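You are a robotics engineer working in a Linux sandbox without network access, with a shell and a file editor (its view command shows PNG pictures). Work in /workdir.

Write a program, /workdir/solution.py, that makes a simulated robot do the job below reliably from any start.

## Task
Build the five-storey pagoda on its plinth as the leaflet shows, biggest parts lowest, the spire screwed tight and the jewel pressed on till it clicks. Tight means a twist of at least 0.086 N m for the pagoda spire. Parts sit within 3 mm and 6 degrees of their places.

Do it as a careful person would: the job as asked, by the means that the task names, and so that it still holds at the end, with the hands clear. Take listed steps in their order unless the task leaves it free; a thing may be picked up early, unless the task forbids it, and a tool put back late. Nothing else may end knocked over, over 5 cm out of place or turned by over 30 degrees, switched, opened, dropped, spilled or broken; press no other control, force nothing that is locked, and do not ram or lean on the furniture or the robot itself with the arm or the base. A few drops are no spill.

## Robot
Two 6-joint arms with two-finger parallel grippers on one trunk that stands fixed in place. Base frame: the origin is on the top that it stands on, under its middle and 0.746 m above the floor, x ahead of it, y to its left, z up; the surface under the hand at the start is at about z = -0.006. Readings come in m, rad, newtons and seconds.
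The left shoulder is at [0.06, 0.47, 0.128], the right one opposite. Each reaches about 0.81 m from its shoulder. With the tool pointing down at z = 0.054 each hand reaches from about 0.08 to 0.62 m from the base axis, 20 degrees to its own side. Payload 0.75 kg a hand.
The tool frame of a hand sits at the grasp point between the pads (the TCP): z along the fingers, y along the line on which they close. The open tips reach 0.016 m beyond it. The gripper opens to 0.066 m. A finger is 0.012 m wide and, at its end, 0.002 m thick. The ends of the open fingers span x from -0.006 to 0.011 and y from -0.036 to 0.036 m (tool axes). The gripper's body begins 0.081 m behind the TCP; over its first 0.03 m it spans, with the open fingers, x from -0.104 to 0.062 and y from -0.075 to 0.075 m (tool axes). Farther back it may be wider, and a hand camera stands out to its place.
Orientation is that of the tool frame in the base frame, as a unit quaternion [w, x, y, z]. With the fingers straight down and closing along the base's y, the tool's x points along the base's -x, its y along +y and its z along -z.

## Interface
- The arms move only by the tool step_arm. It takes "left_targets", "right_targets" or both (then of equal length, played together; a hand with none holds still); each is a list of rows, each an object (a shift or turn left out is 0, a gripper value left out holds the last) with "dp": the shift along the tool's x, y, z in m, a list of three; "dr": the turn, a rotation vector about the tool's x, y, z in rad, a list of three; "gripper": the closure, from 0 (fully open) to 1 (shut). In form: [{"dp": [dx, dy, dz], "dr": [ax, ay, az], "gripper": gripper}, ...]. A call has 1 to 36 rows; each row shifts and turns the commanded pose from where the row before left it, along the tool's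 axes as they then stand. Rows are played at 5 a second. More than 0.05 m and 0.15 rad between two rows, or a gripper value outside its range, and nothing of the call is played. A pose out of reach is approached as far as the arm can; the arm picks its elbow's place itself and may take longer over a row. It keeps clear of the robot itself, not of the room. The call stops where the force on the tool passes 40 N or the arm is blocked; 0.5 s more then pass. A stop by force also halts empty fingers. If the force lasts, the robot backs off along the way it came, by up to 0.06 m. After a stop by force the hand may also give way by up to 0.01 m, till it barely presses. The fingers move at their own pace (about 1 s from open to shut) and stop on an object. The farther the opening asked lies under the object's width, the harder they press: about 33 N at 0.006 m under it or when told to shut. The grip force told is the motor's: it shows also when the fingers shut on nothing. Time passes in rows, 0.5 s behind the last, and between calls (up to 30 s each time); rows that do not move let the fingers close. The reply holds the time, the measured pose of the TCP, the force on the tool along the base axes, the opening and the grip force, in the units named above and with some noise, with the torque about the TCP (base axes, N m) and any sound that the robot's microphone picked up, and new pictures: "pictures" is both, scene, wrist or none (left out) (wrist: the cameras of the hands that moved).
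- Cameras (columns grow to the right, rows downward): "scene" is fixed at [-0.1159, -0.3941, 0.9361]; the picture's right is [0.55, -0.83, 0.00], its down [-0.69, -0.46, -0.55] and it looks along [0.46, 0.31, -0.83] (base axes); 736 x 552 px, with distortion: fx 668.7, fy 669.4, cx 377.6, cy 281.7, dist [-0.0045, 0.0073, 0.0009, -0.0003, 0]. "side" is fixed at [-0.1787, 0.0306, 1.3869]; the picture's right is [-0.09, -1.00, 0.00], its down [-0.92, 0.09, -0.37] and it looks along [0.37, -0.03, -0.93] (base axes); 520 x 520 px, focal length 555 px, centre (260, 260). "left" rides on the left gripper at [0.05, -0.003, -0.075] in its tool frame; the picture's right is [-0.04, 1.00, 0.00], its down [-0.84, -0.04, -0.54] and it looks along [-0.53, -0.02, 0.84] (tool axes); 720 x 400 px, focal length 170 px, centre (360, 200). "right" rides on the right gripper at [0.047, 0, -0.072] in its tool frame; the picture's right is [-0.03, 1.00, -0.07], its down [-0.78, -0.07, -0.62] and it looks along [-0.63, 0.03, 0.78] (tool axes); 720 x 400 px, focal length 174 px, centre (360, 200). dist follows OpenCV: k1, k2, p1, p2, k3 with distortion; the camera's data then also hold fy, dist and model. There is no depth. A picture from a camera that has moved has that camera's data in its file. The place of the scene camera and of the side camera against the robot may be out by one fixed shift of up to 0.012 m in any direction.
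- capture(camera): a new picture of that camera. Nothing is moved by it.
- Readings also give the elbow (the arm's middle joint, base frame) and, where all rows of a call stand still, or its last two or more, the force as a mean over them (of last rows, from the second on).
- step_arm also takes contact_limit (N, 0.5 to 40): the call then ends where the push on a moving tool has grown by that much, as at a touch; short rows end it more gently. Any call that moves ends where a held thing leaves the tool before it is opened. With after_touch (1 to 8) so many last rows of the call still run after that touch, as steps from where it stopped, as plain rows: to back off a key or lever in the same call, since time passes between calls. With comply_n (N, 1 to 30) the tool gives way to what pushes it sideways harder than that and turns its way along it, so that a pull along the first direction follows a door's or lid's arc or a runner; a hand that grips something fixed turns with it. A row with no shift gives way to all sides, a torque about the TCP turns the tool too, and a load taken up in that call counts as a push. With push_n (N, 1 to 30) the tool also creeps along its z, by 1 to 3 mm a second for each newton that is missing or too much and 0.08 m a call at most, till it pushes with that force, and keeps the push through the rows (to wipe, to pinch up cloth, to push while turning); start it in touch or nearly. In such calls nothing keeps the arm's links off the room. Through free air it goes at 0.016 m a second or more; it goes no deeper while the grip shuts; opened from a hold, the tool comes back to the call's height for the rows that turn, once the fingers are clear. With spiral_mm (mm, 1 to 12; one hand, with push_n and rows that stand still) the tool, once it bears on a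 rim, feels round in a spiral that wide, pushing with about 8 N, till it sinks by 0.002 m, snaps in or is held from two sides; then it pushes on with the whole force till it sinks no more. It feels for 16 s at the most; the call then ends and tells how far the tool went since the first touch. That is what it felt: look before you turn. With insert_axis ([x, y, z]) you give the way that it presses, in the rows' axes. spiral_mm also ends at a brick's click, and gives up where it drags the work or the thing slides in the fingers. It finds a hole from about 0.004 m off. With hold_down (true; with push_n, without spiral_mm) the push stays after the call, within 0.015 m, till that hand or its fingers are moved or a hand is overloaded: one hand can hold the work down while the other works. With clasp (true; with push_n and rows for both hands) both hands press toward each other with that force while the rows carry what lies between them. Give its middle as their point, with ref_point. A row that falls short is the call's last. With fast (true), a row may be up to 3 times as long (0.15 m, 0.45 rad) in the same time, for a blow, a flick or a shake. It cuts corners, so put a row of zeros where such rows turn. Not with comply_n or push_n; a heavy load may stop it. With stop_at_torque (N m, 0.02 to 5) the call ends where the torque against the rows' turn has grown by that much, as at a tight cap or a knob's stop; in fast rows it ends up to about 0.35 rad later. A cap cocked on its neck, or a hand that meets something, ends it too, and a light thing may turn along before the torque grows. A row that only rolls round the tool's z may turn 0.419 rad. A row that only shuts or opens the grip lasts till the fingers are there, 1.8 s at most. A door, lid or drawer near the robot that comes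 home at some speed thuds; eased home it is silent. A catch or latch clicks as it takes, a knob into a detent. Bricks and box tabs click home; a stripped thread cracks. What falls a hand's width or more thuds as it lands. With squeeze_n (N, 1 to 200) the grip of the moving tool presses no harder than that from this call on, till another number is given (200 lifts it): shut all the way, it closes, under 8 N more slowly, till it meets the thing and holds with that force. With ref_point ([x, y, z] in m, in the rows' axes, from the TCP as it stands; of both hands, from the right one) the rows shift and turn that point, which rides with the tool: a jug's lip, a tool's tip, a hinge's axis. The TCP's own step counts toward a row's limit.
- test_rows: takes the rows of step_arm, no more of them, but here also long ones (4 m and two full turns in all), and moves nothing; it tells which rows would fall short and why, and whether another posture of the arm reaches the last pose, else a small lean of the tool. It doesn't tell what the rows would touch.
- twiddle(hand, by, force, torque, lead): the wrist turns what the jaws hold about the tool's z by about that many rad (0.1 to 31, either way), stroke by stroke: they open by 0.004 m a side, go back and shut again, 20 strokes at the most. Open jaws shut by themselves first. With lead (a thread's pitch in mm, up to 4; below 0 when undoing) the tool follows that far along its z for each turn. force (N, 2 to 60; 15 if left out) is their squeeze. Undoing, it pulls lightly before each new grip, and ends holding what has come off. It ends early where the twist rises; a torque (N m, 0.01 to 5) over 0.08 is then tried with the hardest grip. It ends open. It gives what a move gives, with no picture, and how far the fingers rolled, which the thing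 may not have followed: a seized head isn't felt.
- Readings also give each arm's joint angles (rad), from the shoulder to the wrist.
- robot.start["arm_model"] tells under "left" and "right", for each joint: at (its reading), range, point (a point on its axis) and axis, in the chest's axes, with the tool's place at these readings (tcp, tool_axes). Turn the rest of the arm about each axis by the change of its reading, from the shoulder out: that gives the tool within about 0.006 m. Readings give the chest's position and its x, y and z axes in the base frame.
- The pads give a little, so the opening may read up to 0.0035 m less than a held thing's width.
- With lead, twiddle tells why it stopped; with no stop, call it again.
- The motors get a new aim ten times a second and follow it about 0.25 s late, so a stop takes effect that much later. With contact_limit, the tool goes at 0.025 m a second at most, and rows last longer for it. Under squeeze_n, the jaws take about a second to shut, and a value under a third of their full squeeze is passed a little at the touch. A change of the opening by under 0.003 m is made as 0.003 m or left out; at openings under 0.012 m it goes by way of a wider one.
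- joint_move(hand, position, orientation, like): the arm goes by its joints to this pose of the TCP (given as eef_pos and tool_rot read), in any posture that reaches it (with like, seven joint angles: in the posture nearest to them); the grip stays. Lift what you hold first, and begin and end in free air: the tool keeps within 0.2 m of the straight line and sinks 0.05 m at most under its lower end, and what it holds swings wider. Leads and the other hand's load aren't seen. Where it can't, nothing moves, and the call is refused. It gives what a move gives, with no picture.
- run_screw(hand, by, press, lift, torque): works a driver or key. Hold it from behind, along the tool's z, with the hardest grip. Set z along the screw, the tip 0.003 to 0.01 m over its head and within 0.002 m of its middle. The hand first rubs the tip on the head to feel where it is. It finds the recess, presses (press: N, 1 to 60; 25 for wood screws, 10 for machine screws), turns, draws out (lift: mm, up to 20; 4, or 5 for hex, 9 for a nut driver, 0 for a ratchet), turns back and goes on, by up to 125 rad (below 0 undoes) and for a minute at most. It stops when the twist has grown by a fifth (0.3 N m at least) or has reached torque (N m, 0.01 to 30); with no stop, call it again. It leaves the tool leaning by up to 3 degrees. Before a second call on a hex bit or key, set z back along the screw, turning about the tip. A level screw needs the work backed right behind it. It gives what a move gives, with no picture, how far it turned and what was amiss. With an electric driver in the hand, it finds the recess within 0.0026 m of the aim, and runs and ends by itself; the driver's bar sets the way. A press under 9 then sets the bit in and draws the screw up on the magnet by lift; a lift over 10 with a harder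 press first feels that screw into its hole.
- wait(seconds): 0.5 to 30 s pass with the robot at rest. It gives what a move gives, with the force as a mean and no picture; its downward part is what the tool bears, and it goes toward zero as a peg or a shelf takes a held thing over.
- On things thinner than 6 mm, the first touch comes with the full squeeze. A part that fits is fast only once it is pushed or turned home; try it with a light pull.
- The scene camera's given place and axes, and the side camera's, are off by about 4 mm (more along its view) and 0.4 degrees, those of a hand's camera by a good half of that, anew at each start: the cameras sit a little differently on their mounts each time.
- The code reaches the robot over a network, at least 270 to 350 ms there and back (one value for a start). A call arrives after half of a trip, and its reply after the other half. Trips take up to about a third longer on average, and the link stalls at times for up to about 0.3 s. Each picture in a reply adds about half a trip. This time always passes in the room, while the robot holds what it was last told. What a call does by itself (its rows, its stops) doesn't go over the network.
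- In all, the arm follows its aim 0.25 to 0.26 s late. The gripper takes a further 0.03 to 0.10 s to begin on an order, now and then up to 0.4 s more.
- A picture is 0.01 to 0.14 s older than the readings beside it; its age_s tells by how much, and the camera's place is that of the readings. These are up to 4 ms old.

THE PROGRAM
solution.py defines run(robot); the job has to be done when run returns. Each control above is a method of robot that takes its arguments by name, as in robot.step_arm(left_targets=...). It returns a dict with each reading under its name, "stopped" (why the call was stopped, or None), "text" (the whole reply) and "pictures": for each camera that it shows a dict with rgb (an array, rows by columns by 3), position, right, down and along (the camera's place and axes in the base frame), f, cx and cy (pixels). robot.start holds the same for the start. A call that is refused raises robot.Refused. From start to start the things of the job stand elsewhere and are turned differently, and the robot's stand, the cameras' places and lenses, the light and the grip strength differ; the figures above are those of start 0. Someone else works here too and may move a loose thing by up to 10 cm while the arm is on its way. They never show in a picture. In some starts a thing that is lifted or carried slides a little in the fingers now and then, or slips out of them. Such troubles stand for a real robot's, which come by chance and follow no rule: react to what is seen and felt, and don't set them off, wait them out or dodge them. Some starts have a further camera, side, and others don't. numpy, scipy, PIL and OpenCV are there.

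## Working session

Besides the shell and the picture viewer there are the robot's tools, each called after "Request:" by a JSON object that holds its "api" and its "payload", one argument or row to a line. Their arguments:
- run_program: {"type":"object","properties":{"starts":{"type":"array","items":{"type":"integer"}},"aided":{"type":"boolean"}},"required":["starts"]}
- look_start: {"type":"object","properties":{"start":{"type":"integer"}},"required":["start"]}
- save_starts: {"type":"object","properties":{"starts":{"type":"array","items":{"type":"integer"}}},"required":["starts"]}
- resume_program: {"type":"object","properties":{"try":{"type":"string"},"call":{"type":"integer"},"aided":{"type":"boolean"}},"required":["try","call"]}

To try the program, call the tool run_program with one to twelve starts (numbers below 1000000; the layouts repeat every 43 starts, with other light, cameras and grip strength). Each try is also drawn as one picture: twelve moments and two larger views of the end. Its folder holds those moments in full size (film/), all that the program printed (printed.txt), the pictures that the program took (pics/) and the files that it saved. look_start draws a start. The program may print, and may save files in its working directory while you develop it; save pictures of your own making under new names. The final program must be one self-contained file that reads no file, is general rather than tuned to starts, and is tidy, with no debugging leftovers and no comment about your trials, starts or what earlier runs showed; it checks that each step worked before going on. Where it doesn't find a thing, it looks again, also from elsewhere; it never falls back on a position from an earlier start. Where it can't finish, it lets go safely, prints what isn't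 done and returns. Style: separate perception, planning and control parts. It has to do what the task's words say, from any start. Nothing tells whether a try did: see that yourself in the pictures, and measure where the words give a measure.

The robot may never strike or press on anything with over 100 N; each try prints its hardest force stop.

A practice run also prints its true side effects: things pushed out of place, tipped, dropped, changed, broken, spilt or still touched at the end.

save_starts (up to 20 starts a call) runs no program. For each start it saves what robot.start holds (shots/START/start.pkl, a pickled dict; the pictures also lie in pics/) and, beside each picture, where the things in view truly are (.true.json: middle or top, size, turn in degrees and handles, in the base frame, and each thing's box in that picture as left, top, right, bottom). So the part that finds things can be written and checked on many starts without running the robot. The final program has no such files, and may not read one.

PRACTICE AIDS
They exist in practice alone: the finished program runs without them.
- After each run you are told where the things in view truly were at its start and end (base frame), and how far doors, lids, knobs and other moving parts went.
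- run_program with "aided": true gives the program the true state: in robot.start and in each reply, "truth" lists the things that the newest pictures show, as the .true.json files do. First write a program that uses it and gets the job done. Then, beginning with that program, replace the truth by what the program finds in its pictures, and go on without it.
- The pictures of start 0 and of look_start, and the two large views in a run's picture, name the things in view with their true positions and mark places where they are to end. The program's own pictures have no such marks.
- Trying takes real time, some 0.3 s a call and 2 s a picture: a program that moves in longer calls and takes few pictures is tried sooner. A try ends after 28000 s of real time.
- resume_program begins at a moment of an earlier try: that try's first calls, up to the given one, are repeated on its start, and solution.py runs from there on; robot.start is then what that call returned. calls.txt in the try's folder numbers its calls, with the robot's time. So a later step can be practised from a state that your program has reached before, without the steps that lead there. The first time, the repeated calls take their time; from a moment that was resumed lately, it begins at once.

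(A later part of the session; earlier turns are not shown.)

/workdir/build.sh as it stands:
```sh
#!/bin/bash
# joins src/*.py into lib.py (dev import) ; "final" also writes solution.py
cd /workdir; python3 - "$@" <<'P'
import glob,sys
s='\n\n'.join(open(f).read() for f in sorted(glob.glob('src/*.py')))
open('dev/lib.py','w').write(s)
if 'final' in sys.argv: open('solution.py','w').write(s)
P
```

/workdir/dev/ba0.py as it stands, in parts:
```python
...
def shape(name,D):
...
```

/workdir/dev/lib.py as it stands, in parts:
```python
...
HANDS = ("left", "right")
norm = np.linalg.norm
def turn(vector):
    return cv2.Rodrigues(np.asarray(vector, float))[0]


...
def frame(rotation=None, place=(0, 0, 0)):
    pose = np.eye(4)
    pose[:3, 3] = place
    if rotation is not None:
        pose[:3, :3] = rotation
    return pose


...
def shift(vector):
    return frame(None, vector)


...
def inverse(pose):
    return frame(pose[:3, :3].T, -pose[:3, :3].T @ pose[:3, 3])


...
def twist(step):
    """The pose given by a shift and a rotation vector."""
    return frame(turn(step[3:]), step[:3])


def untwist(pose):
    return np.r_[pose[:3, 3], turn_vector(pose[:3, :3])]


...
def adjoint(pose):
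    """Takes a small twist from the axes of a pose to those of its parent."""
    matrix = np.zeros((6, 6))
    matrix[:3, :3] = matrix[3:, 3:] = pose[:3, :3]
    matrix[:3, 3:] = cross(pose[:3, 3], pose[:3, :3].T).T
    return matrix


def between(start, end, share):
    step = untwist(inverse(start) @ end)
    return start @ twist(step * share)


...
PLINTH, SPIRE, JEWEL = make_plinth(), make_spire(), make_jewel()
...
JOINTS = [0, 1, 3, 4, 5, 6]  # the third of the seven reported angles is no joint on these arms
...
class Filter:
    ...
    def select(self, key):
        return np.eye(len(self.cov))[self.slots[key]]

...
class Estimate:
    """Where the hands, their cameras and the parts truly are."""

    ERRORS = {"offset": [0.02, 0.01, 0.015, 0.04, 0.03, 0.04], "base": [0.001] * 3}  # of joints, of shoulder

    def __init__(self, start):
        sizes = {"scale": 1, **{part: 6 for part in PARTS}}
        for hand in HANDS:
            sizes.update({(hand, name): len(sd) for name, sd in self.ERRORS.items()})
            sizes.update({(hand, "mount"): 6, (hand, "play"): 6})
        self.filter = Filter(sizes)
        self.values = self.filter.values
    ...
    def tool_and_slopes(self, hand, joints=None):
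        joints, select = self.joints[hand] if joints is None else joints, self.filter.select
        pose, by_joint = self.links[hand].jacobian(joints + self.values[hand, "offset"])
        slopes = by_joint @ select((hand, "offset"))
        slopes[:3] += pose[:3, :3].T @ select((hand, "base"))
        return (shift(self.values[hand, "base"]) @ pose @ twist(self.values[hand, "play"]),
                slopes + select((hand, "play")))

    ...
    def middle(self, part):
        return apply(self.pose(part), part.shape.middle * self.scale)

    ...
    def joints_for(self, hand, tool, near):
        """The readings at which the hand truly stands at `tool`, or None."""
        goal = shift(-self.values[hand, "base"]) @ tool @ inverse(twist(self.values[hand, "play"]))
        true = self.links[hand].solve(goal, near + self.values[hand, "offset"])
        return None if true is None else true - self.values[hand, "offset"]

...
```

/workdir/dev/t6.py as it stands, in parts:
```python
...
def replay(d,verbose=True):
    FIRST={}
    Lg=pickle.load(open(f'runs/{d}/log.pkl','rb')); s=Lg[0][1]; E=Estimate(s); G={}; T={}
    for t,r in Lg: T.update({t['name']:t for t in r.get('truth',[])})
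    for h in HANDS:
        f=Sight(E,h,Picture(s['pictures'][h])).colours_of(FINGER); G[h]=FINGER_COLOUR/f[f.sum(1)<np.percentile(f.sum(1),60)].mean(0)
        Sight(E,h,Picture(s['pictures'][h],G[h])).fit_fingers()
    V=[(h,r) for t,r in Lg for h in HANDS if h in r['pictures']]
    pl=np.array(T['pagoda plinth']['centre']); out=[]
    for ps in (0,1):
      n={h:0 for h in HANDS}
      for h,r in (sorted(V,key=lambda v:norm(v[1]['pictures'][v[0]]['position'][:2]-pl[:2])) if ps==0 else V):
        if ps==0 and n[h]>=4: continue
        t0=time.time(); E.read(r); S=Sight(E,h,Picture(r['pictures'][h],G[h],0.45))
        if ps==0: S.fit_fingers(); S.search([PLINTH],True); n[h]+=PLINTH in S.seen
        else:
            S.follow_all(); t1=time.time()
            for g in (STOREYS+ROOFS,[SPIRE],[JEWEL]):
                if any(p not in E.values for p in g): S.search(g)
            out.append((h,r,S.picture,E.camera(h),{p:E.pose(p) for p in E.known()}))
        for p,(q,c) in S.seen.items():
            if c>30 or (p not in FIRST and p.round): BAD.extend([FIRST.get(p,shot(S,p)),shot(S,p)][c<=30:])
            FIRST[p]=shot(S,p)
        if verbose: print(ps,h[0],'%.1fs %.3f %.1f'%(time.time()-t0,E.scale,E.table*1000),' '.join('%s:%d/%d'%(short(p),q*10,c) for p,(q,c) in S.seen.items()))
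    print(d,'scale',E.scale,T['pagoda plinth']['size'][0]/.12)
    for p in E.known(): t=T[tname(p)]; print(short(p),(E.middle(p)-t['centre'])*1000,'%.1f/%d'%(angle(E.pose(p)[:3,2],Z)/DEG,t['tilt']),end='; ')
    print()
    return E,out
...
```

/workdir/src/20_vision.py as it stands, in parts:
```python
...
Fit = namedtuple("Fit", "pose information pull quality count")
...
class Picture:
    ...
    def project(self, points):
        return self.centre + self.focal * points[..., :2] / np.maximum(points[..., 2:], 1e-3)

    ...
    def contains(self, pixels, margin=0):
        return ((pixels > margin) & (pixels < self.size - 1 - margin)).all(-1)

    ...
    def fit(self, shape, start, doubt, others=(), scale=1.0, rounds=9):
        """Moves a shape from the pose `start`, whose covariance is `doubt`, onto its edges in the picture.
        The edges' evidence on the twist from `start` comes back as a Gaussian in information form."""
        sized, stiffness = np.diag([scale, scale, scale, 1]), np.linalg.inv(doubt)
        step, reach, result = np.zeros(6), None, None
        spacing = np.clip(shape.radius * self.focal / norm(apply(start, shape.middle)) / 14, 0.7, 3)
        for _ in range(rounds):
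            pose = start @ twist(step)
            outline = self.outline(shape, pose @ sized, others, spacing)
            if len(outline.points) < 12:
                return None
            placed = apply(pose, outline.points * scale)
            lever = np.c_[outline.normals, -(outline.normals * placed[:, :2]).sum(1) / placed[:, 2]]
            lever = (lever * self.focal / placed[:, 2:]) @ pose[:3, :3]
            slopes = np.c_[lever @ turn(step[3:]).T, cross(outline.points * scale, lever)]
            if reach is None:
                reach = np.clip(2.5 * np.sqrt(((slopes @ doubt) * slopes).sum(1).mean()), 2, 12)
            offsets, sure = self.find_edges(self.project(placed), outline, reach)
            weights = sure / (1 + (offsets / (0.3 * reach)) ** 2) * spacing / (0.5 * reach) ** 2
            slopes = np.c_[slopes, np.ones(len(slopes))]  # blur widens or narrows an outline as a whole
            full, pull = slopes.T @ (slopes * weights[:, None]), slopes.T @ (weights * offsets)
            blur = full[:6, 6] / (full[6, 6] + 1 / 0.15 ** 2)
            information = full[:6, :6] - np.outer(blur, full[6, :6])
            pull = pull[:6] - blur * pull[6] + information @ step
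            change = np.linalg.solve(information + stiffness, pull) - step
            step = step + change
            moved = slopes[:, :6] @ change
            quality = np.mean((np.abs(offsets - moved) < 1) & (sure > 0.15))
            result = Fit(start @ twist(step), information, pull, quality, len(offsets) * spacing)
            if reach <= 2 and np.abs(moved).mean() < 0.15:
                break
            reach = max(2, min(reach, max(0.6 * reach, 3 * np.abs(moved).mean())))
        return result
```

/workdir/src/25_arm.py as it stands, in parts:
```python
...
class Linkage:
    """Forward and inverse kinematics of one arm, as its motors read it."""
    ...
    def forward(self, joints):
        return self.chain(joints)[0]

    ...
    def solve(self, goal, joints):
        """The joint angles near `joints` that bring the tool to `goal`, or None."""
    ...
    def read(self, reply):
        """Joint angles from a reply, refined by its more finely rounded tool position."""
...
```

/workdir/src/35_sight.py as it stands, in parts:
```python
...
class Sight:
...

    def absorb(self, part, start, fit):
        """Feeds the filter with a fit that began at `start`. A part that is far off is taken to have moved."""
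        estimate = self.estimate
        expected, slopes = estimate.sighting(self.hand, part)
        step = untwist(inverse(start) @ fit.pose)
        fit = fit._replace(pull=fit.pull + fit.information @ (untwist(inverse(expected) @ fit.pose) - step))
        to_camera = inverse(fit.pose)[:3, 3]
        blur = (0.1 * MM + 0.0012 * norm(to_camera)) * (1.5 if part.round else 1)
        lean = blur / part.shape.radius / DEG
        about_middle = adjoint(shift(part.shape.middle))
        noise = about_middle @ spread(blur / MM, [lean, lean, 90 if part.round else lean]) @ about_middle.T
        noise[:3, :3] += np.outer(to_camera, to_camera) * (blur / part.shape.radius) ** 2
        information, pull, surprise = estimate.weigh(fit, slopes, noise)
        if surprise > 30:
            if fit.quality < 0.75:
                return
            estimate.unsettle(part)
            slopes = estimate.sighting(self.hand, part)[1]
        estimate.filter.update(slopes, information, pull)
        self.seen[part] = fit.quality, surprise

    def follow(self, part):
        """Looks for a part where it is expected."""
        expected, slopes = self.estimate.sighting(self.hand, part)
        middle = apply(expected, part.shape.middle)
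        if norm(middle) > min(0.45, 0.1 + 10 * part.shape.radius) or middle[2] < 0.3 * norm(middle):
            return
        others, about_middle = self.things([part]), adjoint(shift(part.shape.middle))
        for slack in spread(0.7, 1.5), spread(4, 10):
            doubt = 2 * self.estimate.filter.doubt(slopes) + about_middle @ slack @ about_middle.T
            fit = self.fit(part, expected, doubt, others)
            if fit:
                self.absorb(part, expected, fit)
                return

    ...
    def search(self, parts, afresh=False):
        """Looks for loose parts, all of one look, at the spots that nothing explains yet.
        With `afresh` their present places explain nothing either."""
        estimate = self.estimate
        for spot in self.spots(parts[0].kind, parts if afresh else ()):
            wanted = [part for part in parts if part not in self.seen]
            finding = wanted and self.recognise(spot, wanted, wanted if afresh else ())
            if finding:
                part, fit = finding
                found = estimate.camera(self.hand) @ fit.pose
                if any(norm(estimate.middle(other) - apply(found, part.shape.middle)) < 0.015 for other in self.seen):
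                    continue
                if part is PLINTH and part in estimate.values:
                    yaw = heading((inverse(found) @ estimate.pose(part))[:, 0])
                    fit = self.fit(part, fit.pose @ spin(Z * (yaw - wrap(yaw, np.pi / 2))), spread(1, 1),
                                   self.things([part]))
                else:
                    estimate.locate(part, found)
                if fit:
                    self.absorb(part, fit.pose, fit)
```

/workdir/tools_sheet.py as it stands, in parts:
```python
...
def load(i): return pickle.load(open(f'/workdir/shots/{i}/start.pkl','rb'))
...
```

View /workdir/view/sheet.png

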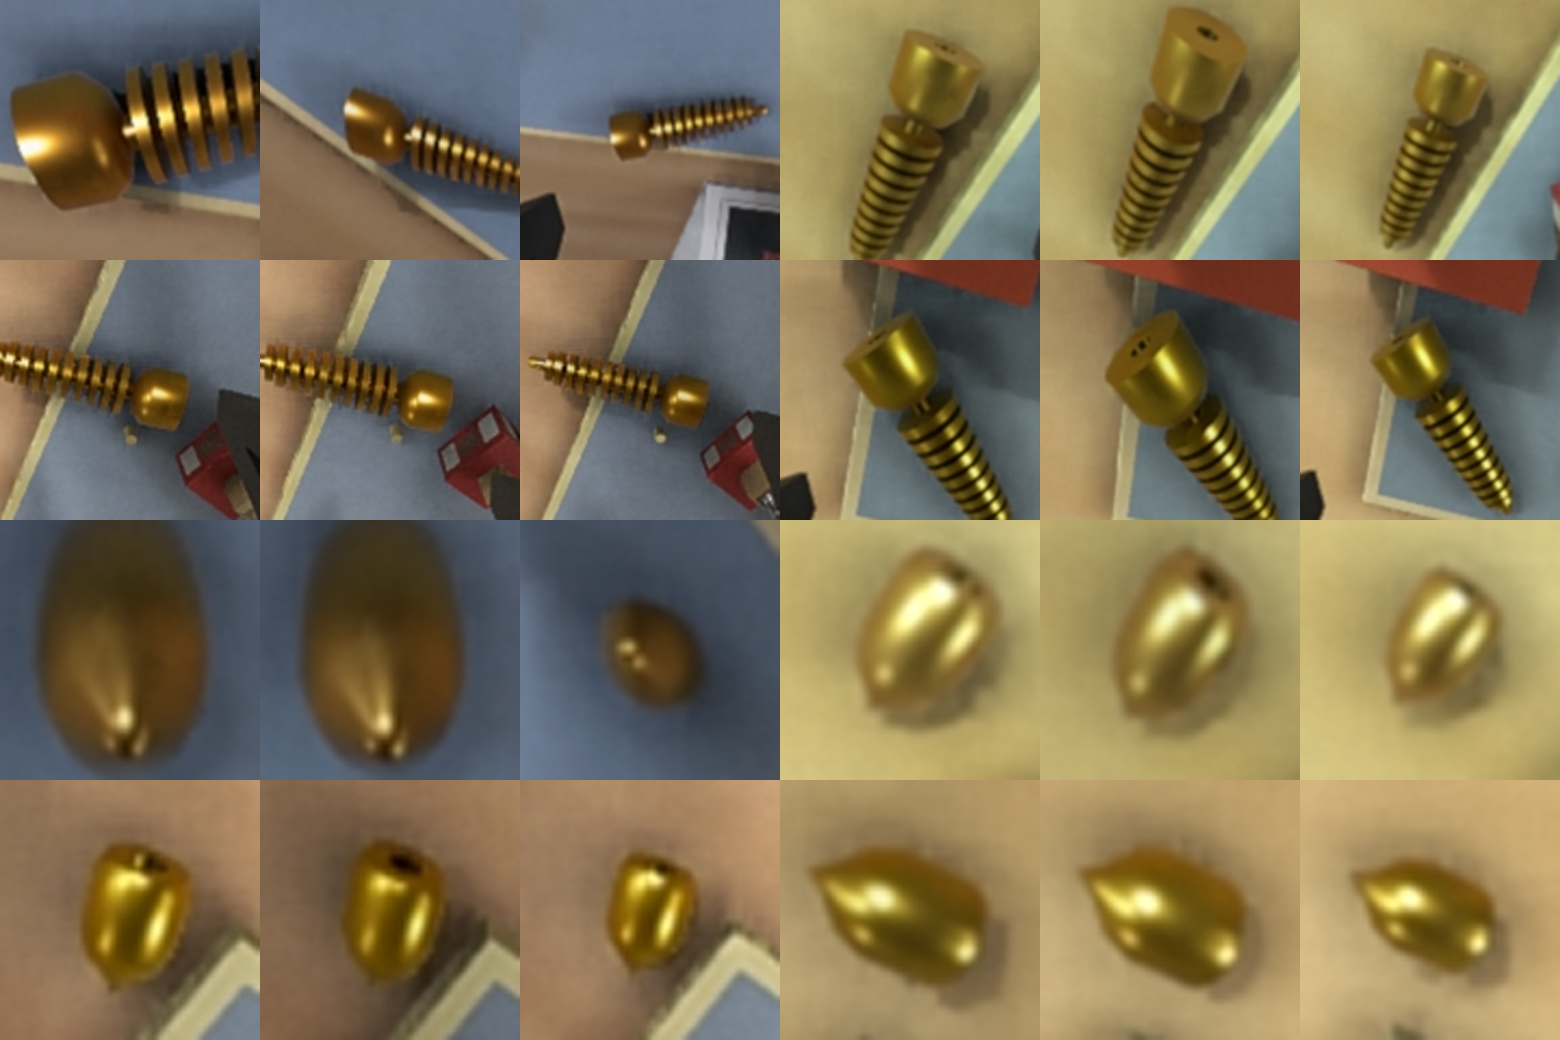

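```bash
cd /workdir && sed -i 's/\[c<=30:\]/[int(c<=30):]/; s/; pickle.dump((E.scale.*$//' dev/t6.py && python3 dev/t6.py 005_start0 007_start1 007_start8 007_start10 2>&1 | cut -c1-500
```

```text
005_start0 scale 1.0006000803541049 1.0083333333333333
pl [ -8.33 -19.49   0.6 ] 0.2/0; st0 [-3.76 -2.06  0.06] 0.5/0; ro0 [-0.6  -4.36 -0.66] 0.3/0; st1 [-5.19 -2.71  0.39] 13.2/13; ro1 [-2.05 -4.5  -0.34] 0.1/0; st2 [-3.78 -1.95 -0.8 ] 0.5/0; ro2 [-1.64 -2.92 -0.48] 0.3/0; st3 [-5.27 -3.38 -0.47] 0.2/0; ro3 [-0.22 -3.69 -0.73] 0.4/0; st4 [-4.36 -3.01 -0.2 ] 0.7/0; ro4 [-4.31 -3.52  0.28] 0.5/0; sp [-2.33 -6.27 -0.82] 93.7/94; je [200.22  -0.46  -1.68] 84.8/0; 
left [ 4.84 -1.34  0.64  7.03 -4.98  3.74] [ 0.14 -0.93 -0.69]
right [  4.67  -7.08   7.06 -27.4   11.35 -33.58] [-1.28  0.34  0.11]
007_start1 scale 1.0025532618247148 1.0083333333333333
pl [-1.3   1.97  1.4 ] 0.4/0; st0 [2.46 0.82 0.72] 0.6/0; ro0 [-7.31  2.6   0.67] 0.4/0; st1 [ 3.3   4.88 -0.25] 0.8/0; ro1 [-3.43  2.25 -0.06] 0.3/0; st2 [ 0.72  0.34 -0.01] 0.0/0; ro2 [-4.18  4.1   0.09] 0.3/0; st3 [ 3.85  2.58 -0.18] 0.3/0; ro3 [-6.12  0.34 -1.05] 5.6/5; st4 [ 4.36  1.96 -0.29] 0.4/0; ro4 [1.37 3.6  0.07] 0.2/0; sp [ 4.55  3.86 -3.  ] 95.8/94; je [136.06  13.17   7.34] 80.4/90; 
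left [-11.96  -8.47  12.93   8.4   11.86 -55.94] [0.06 0.03 0.31]
right [ 24.42  -1.21  -2.17 -28.86 -29.92 -28.76] [-0.4  -0.38 -0.36]
007_start8 scale 1.012856836749889 1.0166666666666666
pl [ 1.24 -1.24 -1.35] 0.0/0; st0 [ 1.1  -0.57 -0.29] 9.5/9; ro0 [-0.27 -3.03 -3.17] 2.1/0; st1 [ 0.92 -0.25 -0.04] 0.4/0; ro1 [-1.38 -1.94 -1.76] 0.8/0; st2 [ 0.52 -0.5  -0.98] 0.2/0; ro2 [-0.96 -0.7  -2.05] 0.4/0; st3 [ 1.14 -0.15 -1.16] 0.6/0; ro3 [-0.22 -1.56 -2.28] 0.3/0; st4 [ 1.62 -0.14  0.06] 1.0/0; ro4 [ 1.04  0.04 -0.62] 0.4/0; sp [ 1.67 -1.1  -0.46] 91.0/94; je [ 1.25 -1.01  0.54] 90.4/90; 
left [-23.54  -2.88   8.99  66.4  -12.03 -18.71] [ 0.03  1.35 -1.87]
right [-11.5   -3.07  -0.17  41.91  -9.41  -3.19] [-0.15 -1.5   1.52]
007_start10 scale 1.072091711268353 1.0750000000000002
pl [-8.6   0.49 -0.45] 0.2/0; st0 [-9.37  1.46 -1.33] 0.4/0; ro0 [-10.31  -0.4   -1.33] 0.3/0; st1 [-8.71  1.08 -1.07] 0.3/0; ro1 [-8.48  0.39 -2.14] 0.0/0; st2 [-8.78  1.35 -1.3 ] 0.1/0; ro2 [-7.62 -1.57  1.68] 1.3/0; st3 [-8.52  1.58 -1.77] 1.3/0; ro3 [-9.35  1.17 -1.18] 0.2/0; st4 [-9.29  1.08 -0.86] 0.4/0; ro4 [-8.73  0.61 -2.75] 0.1/0; sp [-7.3   2.1  -7.53] 93.2/95; je [223.58  32.82  10.7 ] 76.8/90; 
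left [ 3.78  5.21 -0.98 -6.34 43.77 55.93] [-0.02  1.53 -1.11]
right [-13.29   0.06   3.45  51.88  36.03 -50.93] [-0.22 -1.64  0.73]
```

View /workdir/view/sheet.png

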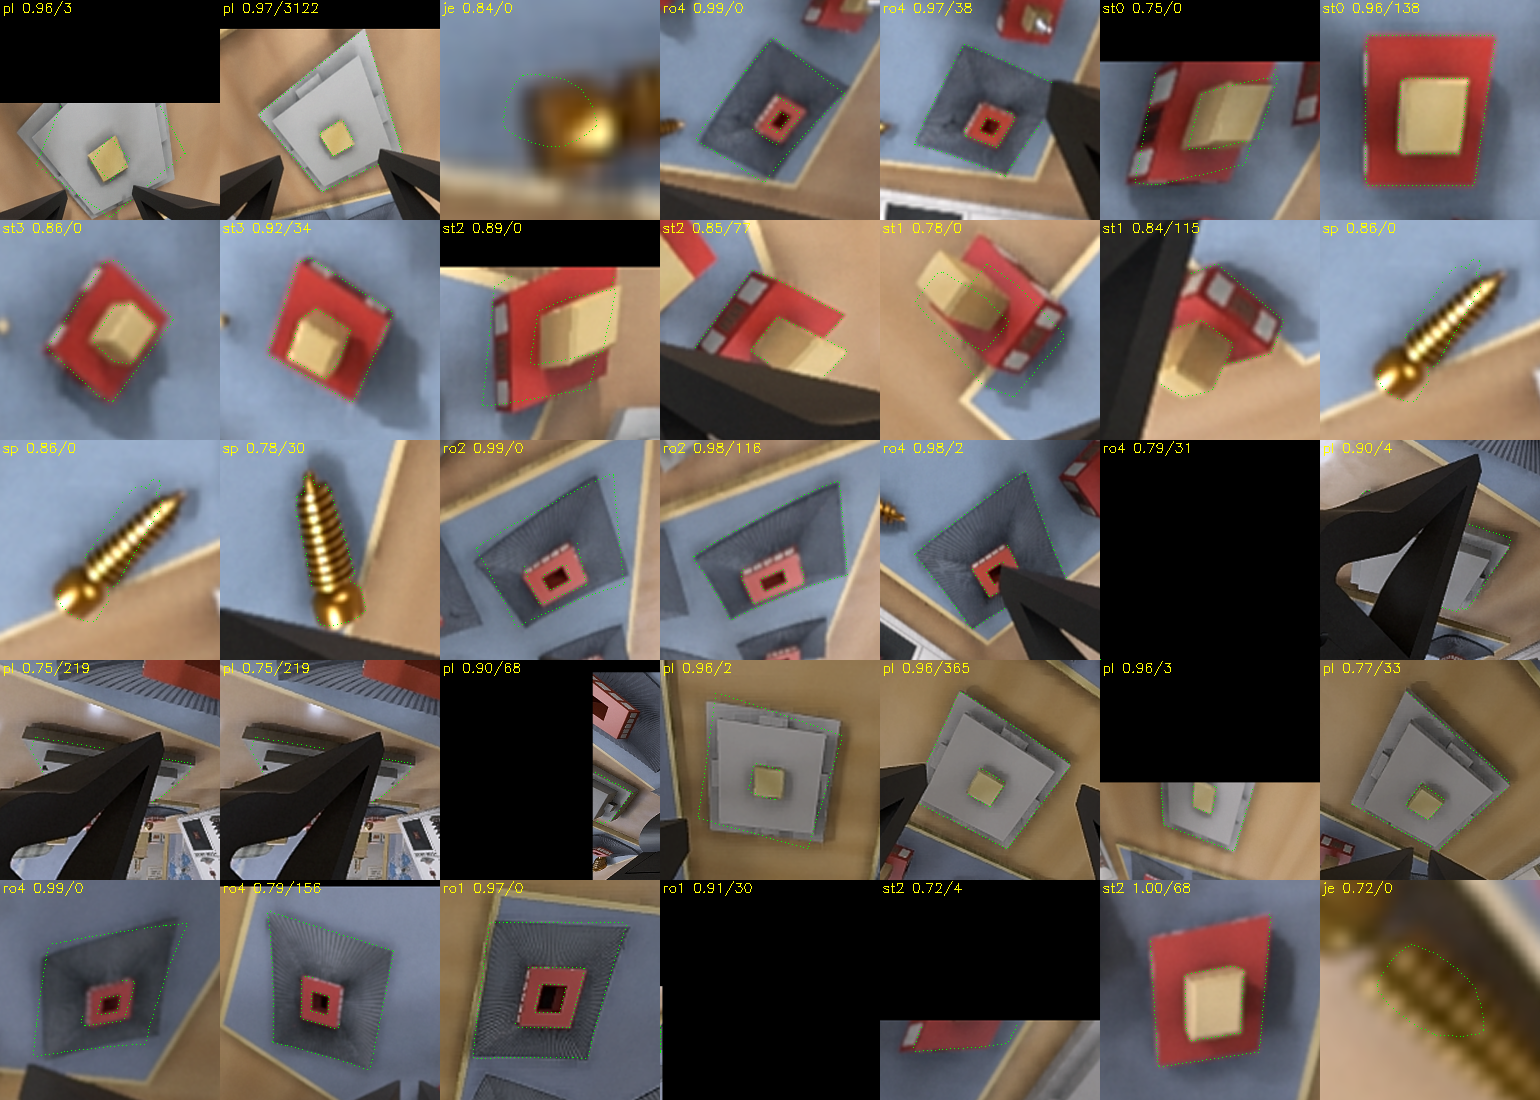

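```bash
cd /workdir && python3 -c "
import sys; sys.path.insert(0,'dev')
from du import *
for i in (0,1,8,10,11,12,13):
    s=load(i); print(i,s['chest position'],s['chest axes'][0],[Linkage(s,h).shoulder*1000 for h in HANDS],[untwist(inverse(Linkage(s,h).forward(np.array(s[h+'_joint angles'])[JOINTS]))@frame(Rotation.from_quat(np.roll(s[h+'_tool_rot'],-1)).as_matrix(),s[h+'_eef_pos']))*1000 for h in HANDS])
"
```

```text
0 [-0.0, 0.0, 0.128] [1.0, 0.0004, 0.0] [array([ 60., 470., 128.]), array([  60., -470.,  128.])] [array([ 0.05,  0.29,  0.09, -1.15,  0.37,  1.6 ]), array([-0.39,  0.57, -0.17, -1.45, -0.38, -1.77])]
1 [0.0002, 0.0001, 0.128] [1.0, -0.0005, 0.0] [array([ 60.2, 470.1, 128. ]), array([  60.2, -469.9,  128. ])] [array([ 0.67, -0.49, -0.09,  1.39, -1.53, -0.16]), array([ 0.49, -0.53, -0.02, -1.97, -1.12,  1.23])]
8 [-0.0, -0.0001, 0.128] [1.0, 0.0, 0.0] [array([ 60. , 469.9, 128. ]), array([  60. , -470.1,  128. ])] [array([ 0.  ,  0.07,  0.37, -1.08,  0.8 ,  0.68]), array([-0.12,  0.51, -0.04, -0.78, -0.71, -0.89])]
10 [-0.0003, 0.0, 0.128] [1.0, 0.0, 0.0] [array([ 59.7, 470. , 128. ]), array([  59.7, -470. ,  128. ])] [array([-0.5 ,  0.27, -0.11,  0.25, -1.01,  0.08]), array([-0.44,  0.3 ,  0.03,  1.68, -1.32, -1.34])]
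11 [-0.0001, -0.0001, 0.1279] [1.0, 0.0, 0.0] [array([ 59.9, 469.9, 127.9]), array([  59.9, -470.1,  127.9])] [array([-0.14,  0.1 , -0.41,  0.11, -1.7 ,  1.61]), array([-0.4 ,  0.39,  0.25, -1.19,  0.68, -0.89])]
12 [0.0001, -0.0001, 0.128] [1.0, 0.0003, 0.0] [array([ 60.1, 469.9, 128. ]), array([  60.1, -470.1,  128. ])] [array([-0.3 ,  0.18,  0.3 , -0.3 , -0.72, -0.16]), array([ 0.07,  0.13,  0.34, -0.44,  0.84, -0.23])]
13 [-0.0, 0.0, 0.1278] [1.0, -0.0002, 0.0] [array([ 60. , 470. , 127.8]), array([  60. , -470. ,  127.8])] [array([-0.58,  0.06, -0.26,  2.39, -0.14, -0.18]), array([ 0.08, -0.79, -0.42,  0.71, -0.67,  1.53])]
```

```bash
cd /workdir && python3 - <<'P'
s=open('src/20_vision.py').read()
s=s.replace("The edges' evidence on the twist from `start` comes back","The edges' evidence on a twist from the fitted pose comes back").replace("information, pull, quality, len(offsets) * spacing)","information, pull - information @ step, quality, len(sure) * spacing)")
s=s.replace('''        sized, stiffness = np.diag([scale, scale, scale, 1]), np.linalg.inv(doubt)
        step, reach, result = np.zeros(6), None, None''','''        sized, stiffness = np.diag([scale, scale, scale, 1]), np.linalg.inv(doubt)
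        pose, reach, result = start, None, None''').replace("            pose = start @ twist(step)\n","").replace("lever @ turn(step[3:]).T, cross","lever, cross")
a=s.index("            pull = pull[:6] - blur * pull[6]"); b=s.index("            if reach <= 2 and")
s=s[:a]+'''            pull = pull[:6] - blur * pull[6]
            step = np.linalg.solve(information + stiffness, pull + stiffness @ untwist(inverse(pose) @ start))
            pose, moved = pose @ twist(step), slopes[:, :6] @ step
            quality = np.mean((np.abs(offsets - moved) < 1) & (sure > 0.15))
            result = Fit(pose, information, pull - information @ step, quality, len(sure) * spacing)
'''+s[b:]
open('src/20_vision.py','w').write(s)
s=open('src/35_sight.py').read()
s=s.replace("def absorb(self, part, start, fit):","def absorb(self, part, fit):").replace("with a fit that began at `start`.","with a fit.").replace("        step = untwist(inverse(start) @ fit.pose)\n","").replace("(untwist(inverse(expected) @ fit.pose) - step))","untwist(inverse(expected) @ fit.pose))\n        slopes = adjoint(inverse(between(np.eye(4), inverse(expected) @ fit.pose, 1))) @ slopes").replace("self.absorb(part, expected, fit)","self.absorb(part, fit)").replace("self.absorb(part, fit.pose, fit)","self.absorb(part, fit)")
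a=s.index("        fit = fit._replace("); b=s.index("        to_camera =")
s=s[:a]+'''        gap = inverse(expected) @ fit.pose
        back = adjoint(frame(gap[:3, :3]))
        information = back @ fit.information @ back.T
        fit = fit._replace(information=information, pull=back @ fit.pull + information @ untwist(gap))
'''+s[b:]
s=s.replace("        if norm(middle) > min(0.45, 0.1 + 10 * part.shape.radius) or middle[2] < 0.3 * norm(middle):","        if (norm(middle) > min(0.45, 0.1 + 10 * part.shape.radius)\n                or not self.picture.contains(self.picture.project(middle))):")
open('src/35_sight.py','w').write(s)
s=open('dev/t6.py').read().replace("if any(p not in E.values for p in g):","if any(p not in E.values for p in g) and (g[0] is not JEWEL or SPIRE in E.values):"); open('dev/t6.py','w').write(s)
P
./build.sh; python3 dev/t6.py 005_start0 007_start1 007_start8 007_start10 2>&1 | cut -c1-500
```

```text
005_start0 scale 0.9990186685743226 1.0083333333333333
pl [-1.6  -1.81  1.33] 0.2/0; st0 [-1.91 -0.94  0.66] 0.3/0; ro0 [-0.7  -3.41 -0.43] 0.2/0; st1 [-2.79 -1.52  0.85] 13.1/13; ro1 [-1.55 -2.93  0.12] 0.3/0; st2 [-2.12 -1.45  0.12] 0.4/0; ro2 [-0.93 -2.2  -0.04] 0.1/0; st3 [-3.25 -2.09  0.16] 0.3/0; ro3 [ 0.14 -0.88 -0.22] 0.3/0; st4 [-2.63 -1.75  0.37] 0.4/0; ro4 [-2.59 -2.19  0.82] 0.1/0; sp [-1.71 -1.83 -0.87] 96.9/94; je [-2.86 -1.54  0.86] 8.7/0; 
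left [ 3.15 -5.06  8.29  8.76 -8.52  5.7 ] [ 0.02 -0.11 -0.12]
right [  3.42  -2.59   2.11 -25.73  12.57 -35.85] [ 0.06  0.24 -0.2 ]
007_start1 scale 1.0031886216939188 1.0083333333333333
pl [-1.47  2.45 -0.46] 0.3/0; st0 [ 2.35  1.11 -0.58] 0.5/0; ro0 [-7.7   2.97 -1.99] 0.5/0; st1 [ 3.16  5.38 -1.51] 0.7/0; ro1 [-4.22  2.46 -2.07] 0.1/0; st2 [ 0.56  1.31 -1.24] 0.1/0; ro2 [-4.54  4.41 -1.55] 0.2/0; st3 [ 3.88  3.16 -1.4 ] 0.2/0; ro3 [-6.87  0.31 -3.22] 5.4/5; st4 [ 4.25  2.35 -1.3 ] 0.3/0; ro4 [ 1.1   3.83 -1.13] 0.4/0; sp [ 4.47  3.83 -3.1 ] 95.1/94; je [ 4.68  0.71 -2.31] 88.4/90; 
left [ -9.76 -12.99  15.58   6.92  11.22 -51.12] [-0.03  0.04  1.04]
right [ 25.68   4.67  -4.78 -29.33 -29.94 -27.93] [-0.33 -0.25 -1.03]
007_start8 scale 1.012818975719569 1.0166666666666666
pl [ 2.06 -0.94 -1.21] 0.1/0; st0 [ 1.54 -0.33 -0.22] 9.4/9; ro0 [ 0.97 -0.47 -2.13] 0.2/0; st1 [ 1.16  0.06 -0.32] 0.3/0; ro1 [-0.51 -1.29 -1.45] 0.6/0; st2 [ 0.92 -0.24 -0.89] 0.3/0; ro2 [-0.35 -0.68 -1.73] 0.2/0; st3 [ 1.44 -0.18 -0.94] 0.5/0; ro3 [ 0.26 -1.32 -1.44] 0.2/0; st4 [1.69 0.17 0.1 ] 0.8/0; ro4 [ 1.32  0.21 -0.67] 0.4/0; sp [ 1.59 -0.78 -1.07] 93.1/94; je [ 1.32 -0.36  0.35] 88.2/90; 
left [-22.27   2.23   3.35  64.57 -11.09 -16.82] [ 0.15  1.52 -1.95]
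right [-14.07  -7.15   4.47  44.11 -12.4   -4.09] [ 0.06 -1.43  1.68]
007_start10 scale 1.0725535923910516 1.0750000000000002
pl [-9.06  0.45 -1.35] 0.2/0; st0 [-9.49  1.4  -1.56] 0.5/0; ro0 [-10.77  -0.25  -2.4 ] 0.5/0; st1 [-9.21  1.62 -1.55] 0.2/0; ro1 [-8.96  0.55 -2.96] 0.3/0; st2 [-8.99  1.2  -1.71] 0.3/0; ro2 [-7.73 -1.56  1.2 ] 2.0/0; st3 [-8.82  1.79 -1.91] 0.8/0; ro3 [-9.62  1.02 -1.67] 0.3/0; st4 [-9.51  1.54 -1.33] 0.5/0; ro4 [-9.46  0.83 -3.17] 0.2/0; sp [-8.83  2.25 -3.02] 95.0/95; je [-9.42  1.94  0.3 ] 89.1/90; 
left [ 3.78 -1.47  2.03 -5.34 43.94 55.81] [ 0.09  2.03 -1.25]
right [-15.32  -1.1    6.32  53.69  34.27 -47.63] [-0.08 -2.28  1.2 ]
```

View /workdir/view/sheet.png

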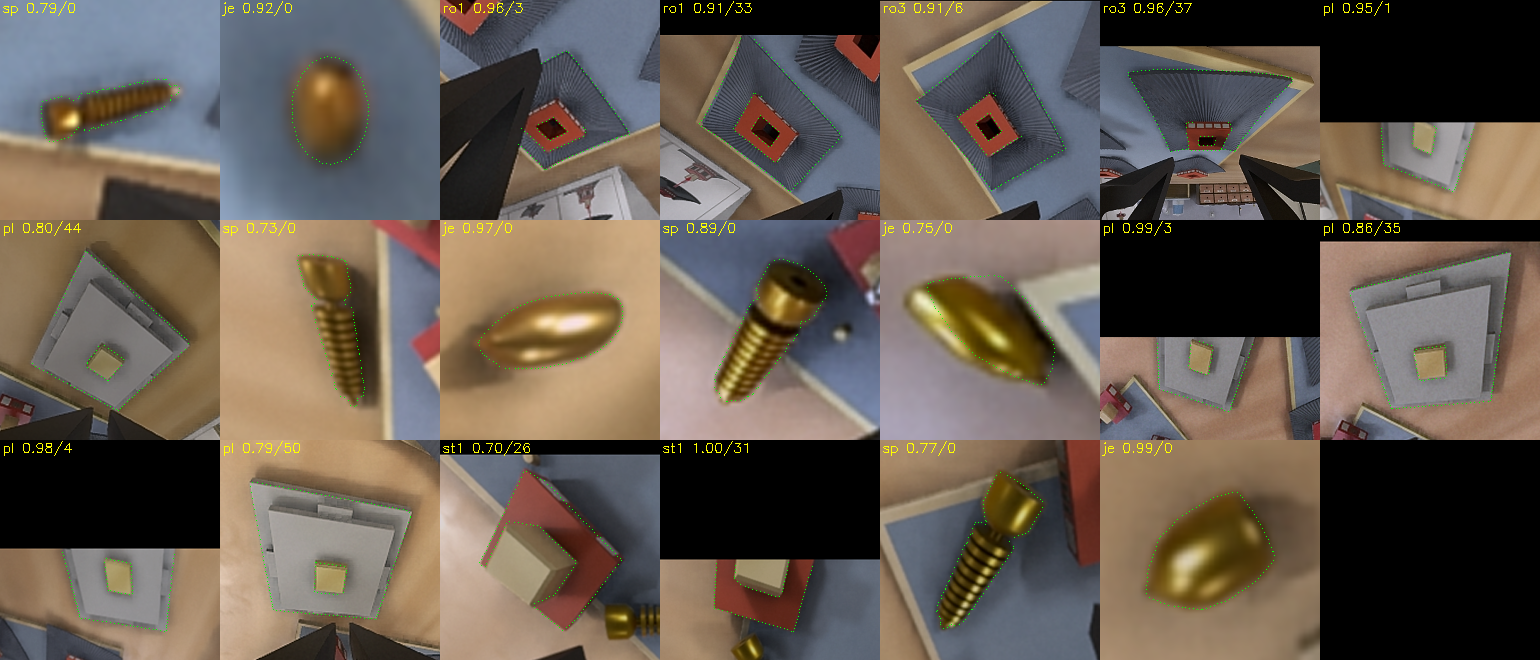

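```bash
cd /workdir && python3 - <<'P'
s=open('src/30_estimate.py').read()
s=s.replace('"base": [0.001] * 3}  # of joints, of shoulder','"base": [0.005] * 3 + [0.004, 0.004, 1e-4]}')
s=s.replace('''        slopes[:3] += pose[:3, :3].T @ select((hand, "base"))''','''        slopes += adjoint(inverse(pose)) @ select((hand, "base"))''').replace('shift(self.values[hand, "base"])','twist(self.values[hand, "base"])').replace('shift(-self.values[hand, "base"])','inverse(twist(self.values[hand, "base"]))')
open('src/30_estimate.py','w').write(s)
s=open('dev/t6.py').read().replace("            FIRST[p]=shot","            SU.append(c); FIRST[p]=shot").replace("    FIRST={}","    FIRST={}; SU=[]").replace("print(d,'scale',","print(d,np.percentile(SU,[50,90,99]),'scale',"); open('dev/t6.py','w').write(s)
P
./build.sh; python3 dev/t6.py 005_start0 007_start1 007_start8 007_start10 2>&1 | cut -c1-500 | grep -v ^pl; sed -i 's/\[0.004, 0.004, 1e-4\]/[1e-4]*3/' dev/lib.py;  python3 dev/t6.py 005_start0 007_start1 007_start8 007_start10 2>&1 | cut -c1-500
```

```text
005_start0 [ 1.75  6.47 22.57] scale 0.9988035427264502 1.0083333333333333
left [ 4.5   2.3   8.23  8.38 -8.92  6.22] [ 1.59 -0.01  0.72 -3.23 -2.59 -0.  ]
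right [  2.61  -3.86   1.98 -26.14  12.74 -36.  ] [-0.11  1.08 -0.81  2.09  6.15  0.  ]
007_start1 [1.4  4.04 9.59] scale 1.0032042569199922 1.0083333333333333
left [ -5.64  -4.23  16.27   5.91   8.21 -49.61] [ 0.3  -1.3   3.22 -0.87  0.55  0.  ]
right [ 22.66   1.31  -5.81 -29.95 -28.79 -28.01] [-3.52 -1.58 -3.47  2.01  6.56 -0.  ]
007_start8 [ 1.39  5.37 14.7 ] scale 1.0130349372483411 1.0166666666666666
left [-20.97   7.41   1.26  66.15  -8.62 -16.78] [ 2.38  2.29 -3.87 -2.67 -7.18  0.  ]
right [-14.6   -5.03   3.92  42.28 -14.12  -3.11] [-0.62 -0.86  2.32  3.26  4.55 -0.  ]
007_start10 [ 2.21  9.8  31.1 ] scale 1.0725705734184738 1.0750000000000002
left [ 3.64 -2.8   0.86 -4.97 45.91 56.55] [ 0.19  2.41 -1.45 -4.12  0.68 -0.  ]
right [-12.89   1.63   6.76  53.29  31.69 -47.77] [ 0.77 -3.08  4.54 -0.95  4.63 -0.  ]
005_start0 [ 1.9   6.74 27.34] scale 0.9989104856891816 1.0083333333333333
pl [ 6.65 -9.76  0.08] 0.1/0; st0 [-1.63 -0.15 -0.63] 0.3/0; ro0 [ 0.26 -3.21 -1.91] 0.3/0; st1 [-2.82 -0.82 -0.36] 13.1/13; ro1 [-0.7  -2.76 -1.32] 0.2/0; st2 [-1.73 -0.56 -1.27] 0.4/0; ro2 [-0.11 -1.61 -1.48] 0.2/0; st3 [-3.11 -1.36 -1.1 ] 0.3/0; ro3 [ 1.16 -0.47 -1.79] 0.2/0; st4 [-2.28 -1.05 -0.97] 0.4/0; ro4 [-2.27 -1.59 -0.5 ] 0.1/0; sp [-1.54 -1.22 -2.14] 96.7/94; je [-2.75 -0.7  -0.33] 8.8/0; 
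left [ 4.38 -6.51  8.82  8.89 -8.44  5.51] [ 1.33  0.63 -2.11 -0.01 -0.01 -0.  ]
right [  2.04  -2.34   2.12 -25.77  12.7  -35.9 ] [ 0.12  1.35 -1.4   0.01  0.02  0.  ]
007_start1 [ 1.31  4.59 10.74] scale 1.003831403687202 1.0083333333333333
pl [-3.68 -0.63 -1.7 ] 0.2/0; st0 [-0.83 -1.72 -2.34] 0.6/0; ro0 [-8.31 -0.02 -2.66] 0.3/0; st1 [-0.13  1.74 -3.02] 0.6/0; ro1 [-5.74 -0.34 -2.99] 0.2/0; st2 [-2.24 -1.65 -2.75] 0.2/0; ro2 [-5.93  1.09 -2.52] 0.2/0; st3 [ 0.39 -0.08 -3.11] 0.2/0; ro3 [-7.9  -1.88 -3.59] 5.4/5; st4 [ 0.67 -0.69 -3.12] 0.5/0; ro4 [-1.72  0.44 -2.63] 0.3/0; sp [ 0.76  0.58 -4.88] 95.2/94; je [ 0.95 -1.98 -4.24] 88.4/90; 
left [ -4.93  -9.51  16.42   6.21   8.93 -50.22] [-0.49 -1.73  1.96 -0.   -0.    0.  ]
right [ 21.35   1.96  -5.34 -29.32 -28.8  -28.27] [-4.69 -2.34 -3.83  0.01  0.01 -0.  ]
007_start8 [ 1.55  5.79 17.53] scale 1.0128195626364103 1.0166666666666666
pl [ 2.89 -0.51 -2.91] 0.2/0; st0 [ 1.62  0.18 -1.11] 9.4/9; ro0 [ 2.25 -0.12 -4.28] 0.4/0; st1 [ 1.36 -0.07 -1.41] 0.4/0; ro1 [ 1.12 -1.33 -3.71] 0.4/0; st2 [ 1.21  0.34 -2.13] 0.2/0; ro2 [ 0.81 -0.72 -3.7 ] 0.3/0; st3 [ 1.82  0.07 -2.22] 0.4/0; ro3 [ 1.96 -0.9  -4.22] 0.4/0; st4 [ 1.78  0.31 -0.82] 0.8/0; ro4 [ 1.68  0.11 -1.94] 0.5/0; sp [ 1.54 -0.47 -1.41] 93.0/94; je [ 1.11 -0.14 -0.09] 88.5/90; 
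left [-20.35  -2.44   1.83  65.43  -8.63 -17.52] [ 1.89  2.61 -6.3  -0.   -0.02  0.  ]
right [-15.79  -3.06   4.37  43.46 -14.1   -3.56] [-0.52 -0.82  2.27  0.01  0.02 -0.  ]
007_start10 [ 2.52 10.76 30.55] scale 1.072545722641726 1.0750000000000002
pl [-8.93  0.37 -0.59] 0.2/0; st0 [-9.02  1.14 -0.07] 0.6/0; ro0 [-10.66  -0.01  -2.64] 0.7/0; st1 [-8.03  1.27 -0.12] 0.5/0; ro1 [-8.83  0.81 -2.64] 0.4/0; st2 [-8.73  1.1  -0.62] 0.3/0; ro2 [-7.54 -1.45  0.87] 2.8/0; st3 [-9.    2.17 -0.32] 0.7/0; ro3 [-9.15  0.95 -0.61] 0.4/0; st4 [-8.77  1.13  0.36] 0.4/0; ro4 [-9.31  1.08 -2.74] 0.4/0; sp [-8.09  1.93 -1.89] 95.7/95; je [-9.59  5.58  3.16] 96.8/90; 
left [ 3.57 -6.99  1.27 -4.59 45.72 55.85] [ 0.19  2.6  -3.13 -0.   -0.   -0.  ]
right [-13.48   2.21   7.37  53.84  31.32 -47.86] [ 0.79 -3.09  4.29  0.    0.01 -0.  ]
```

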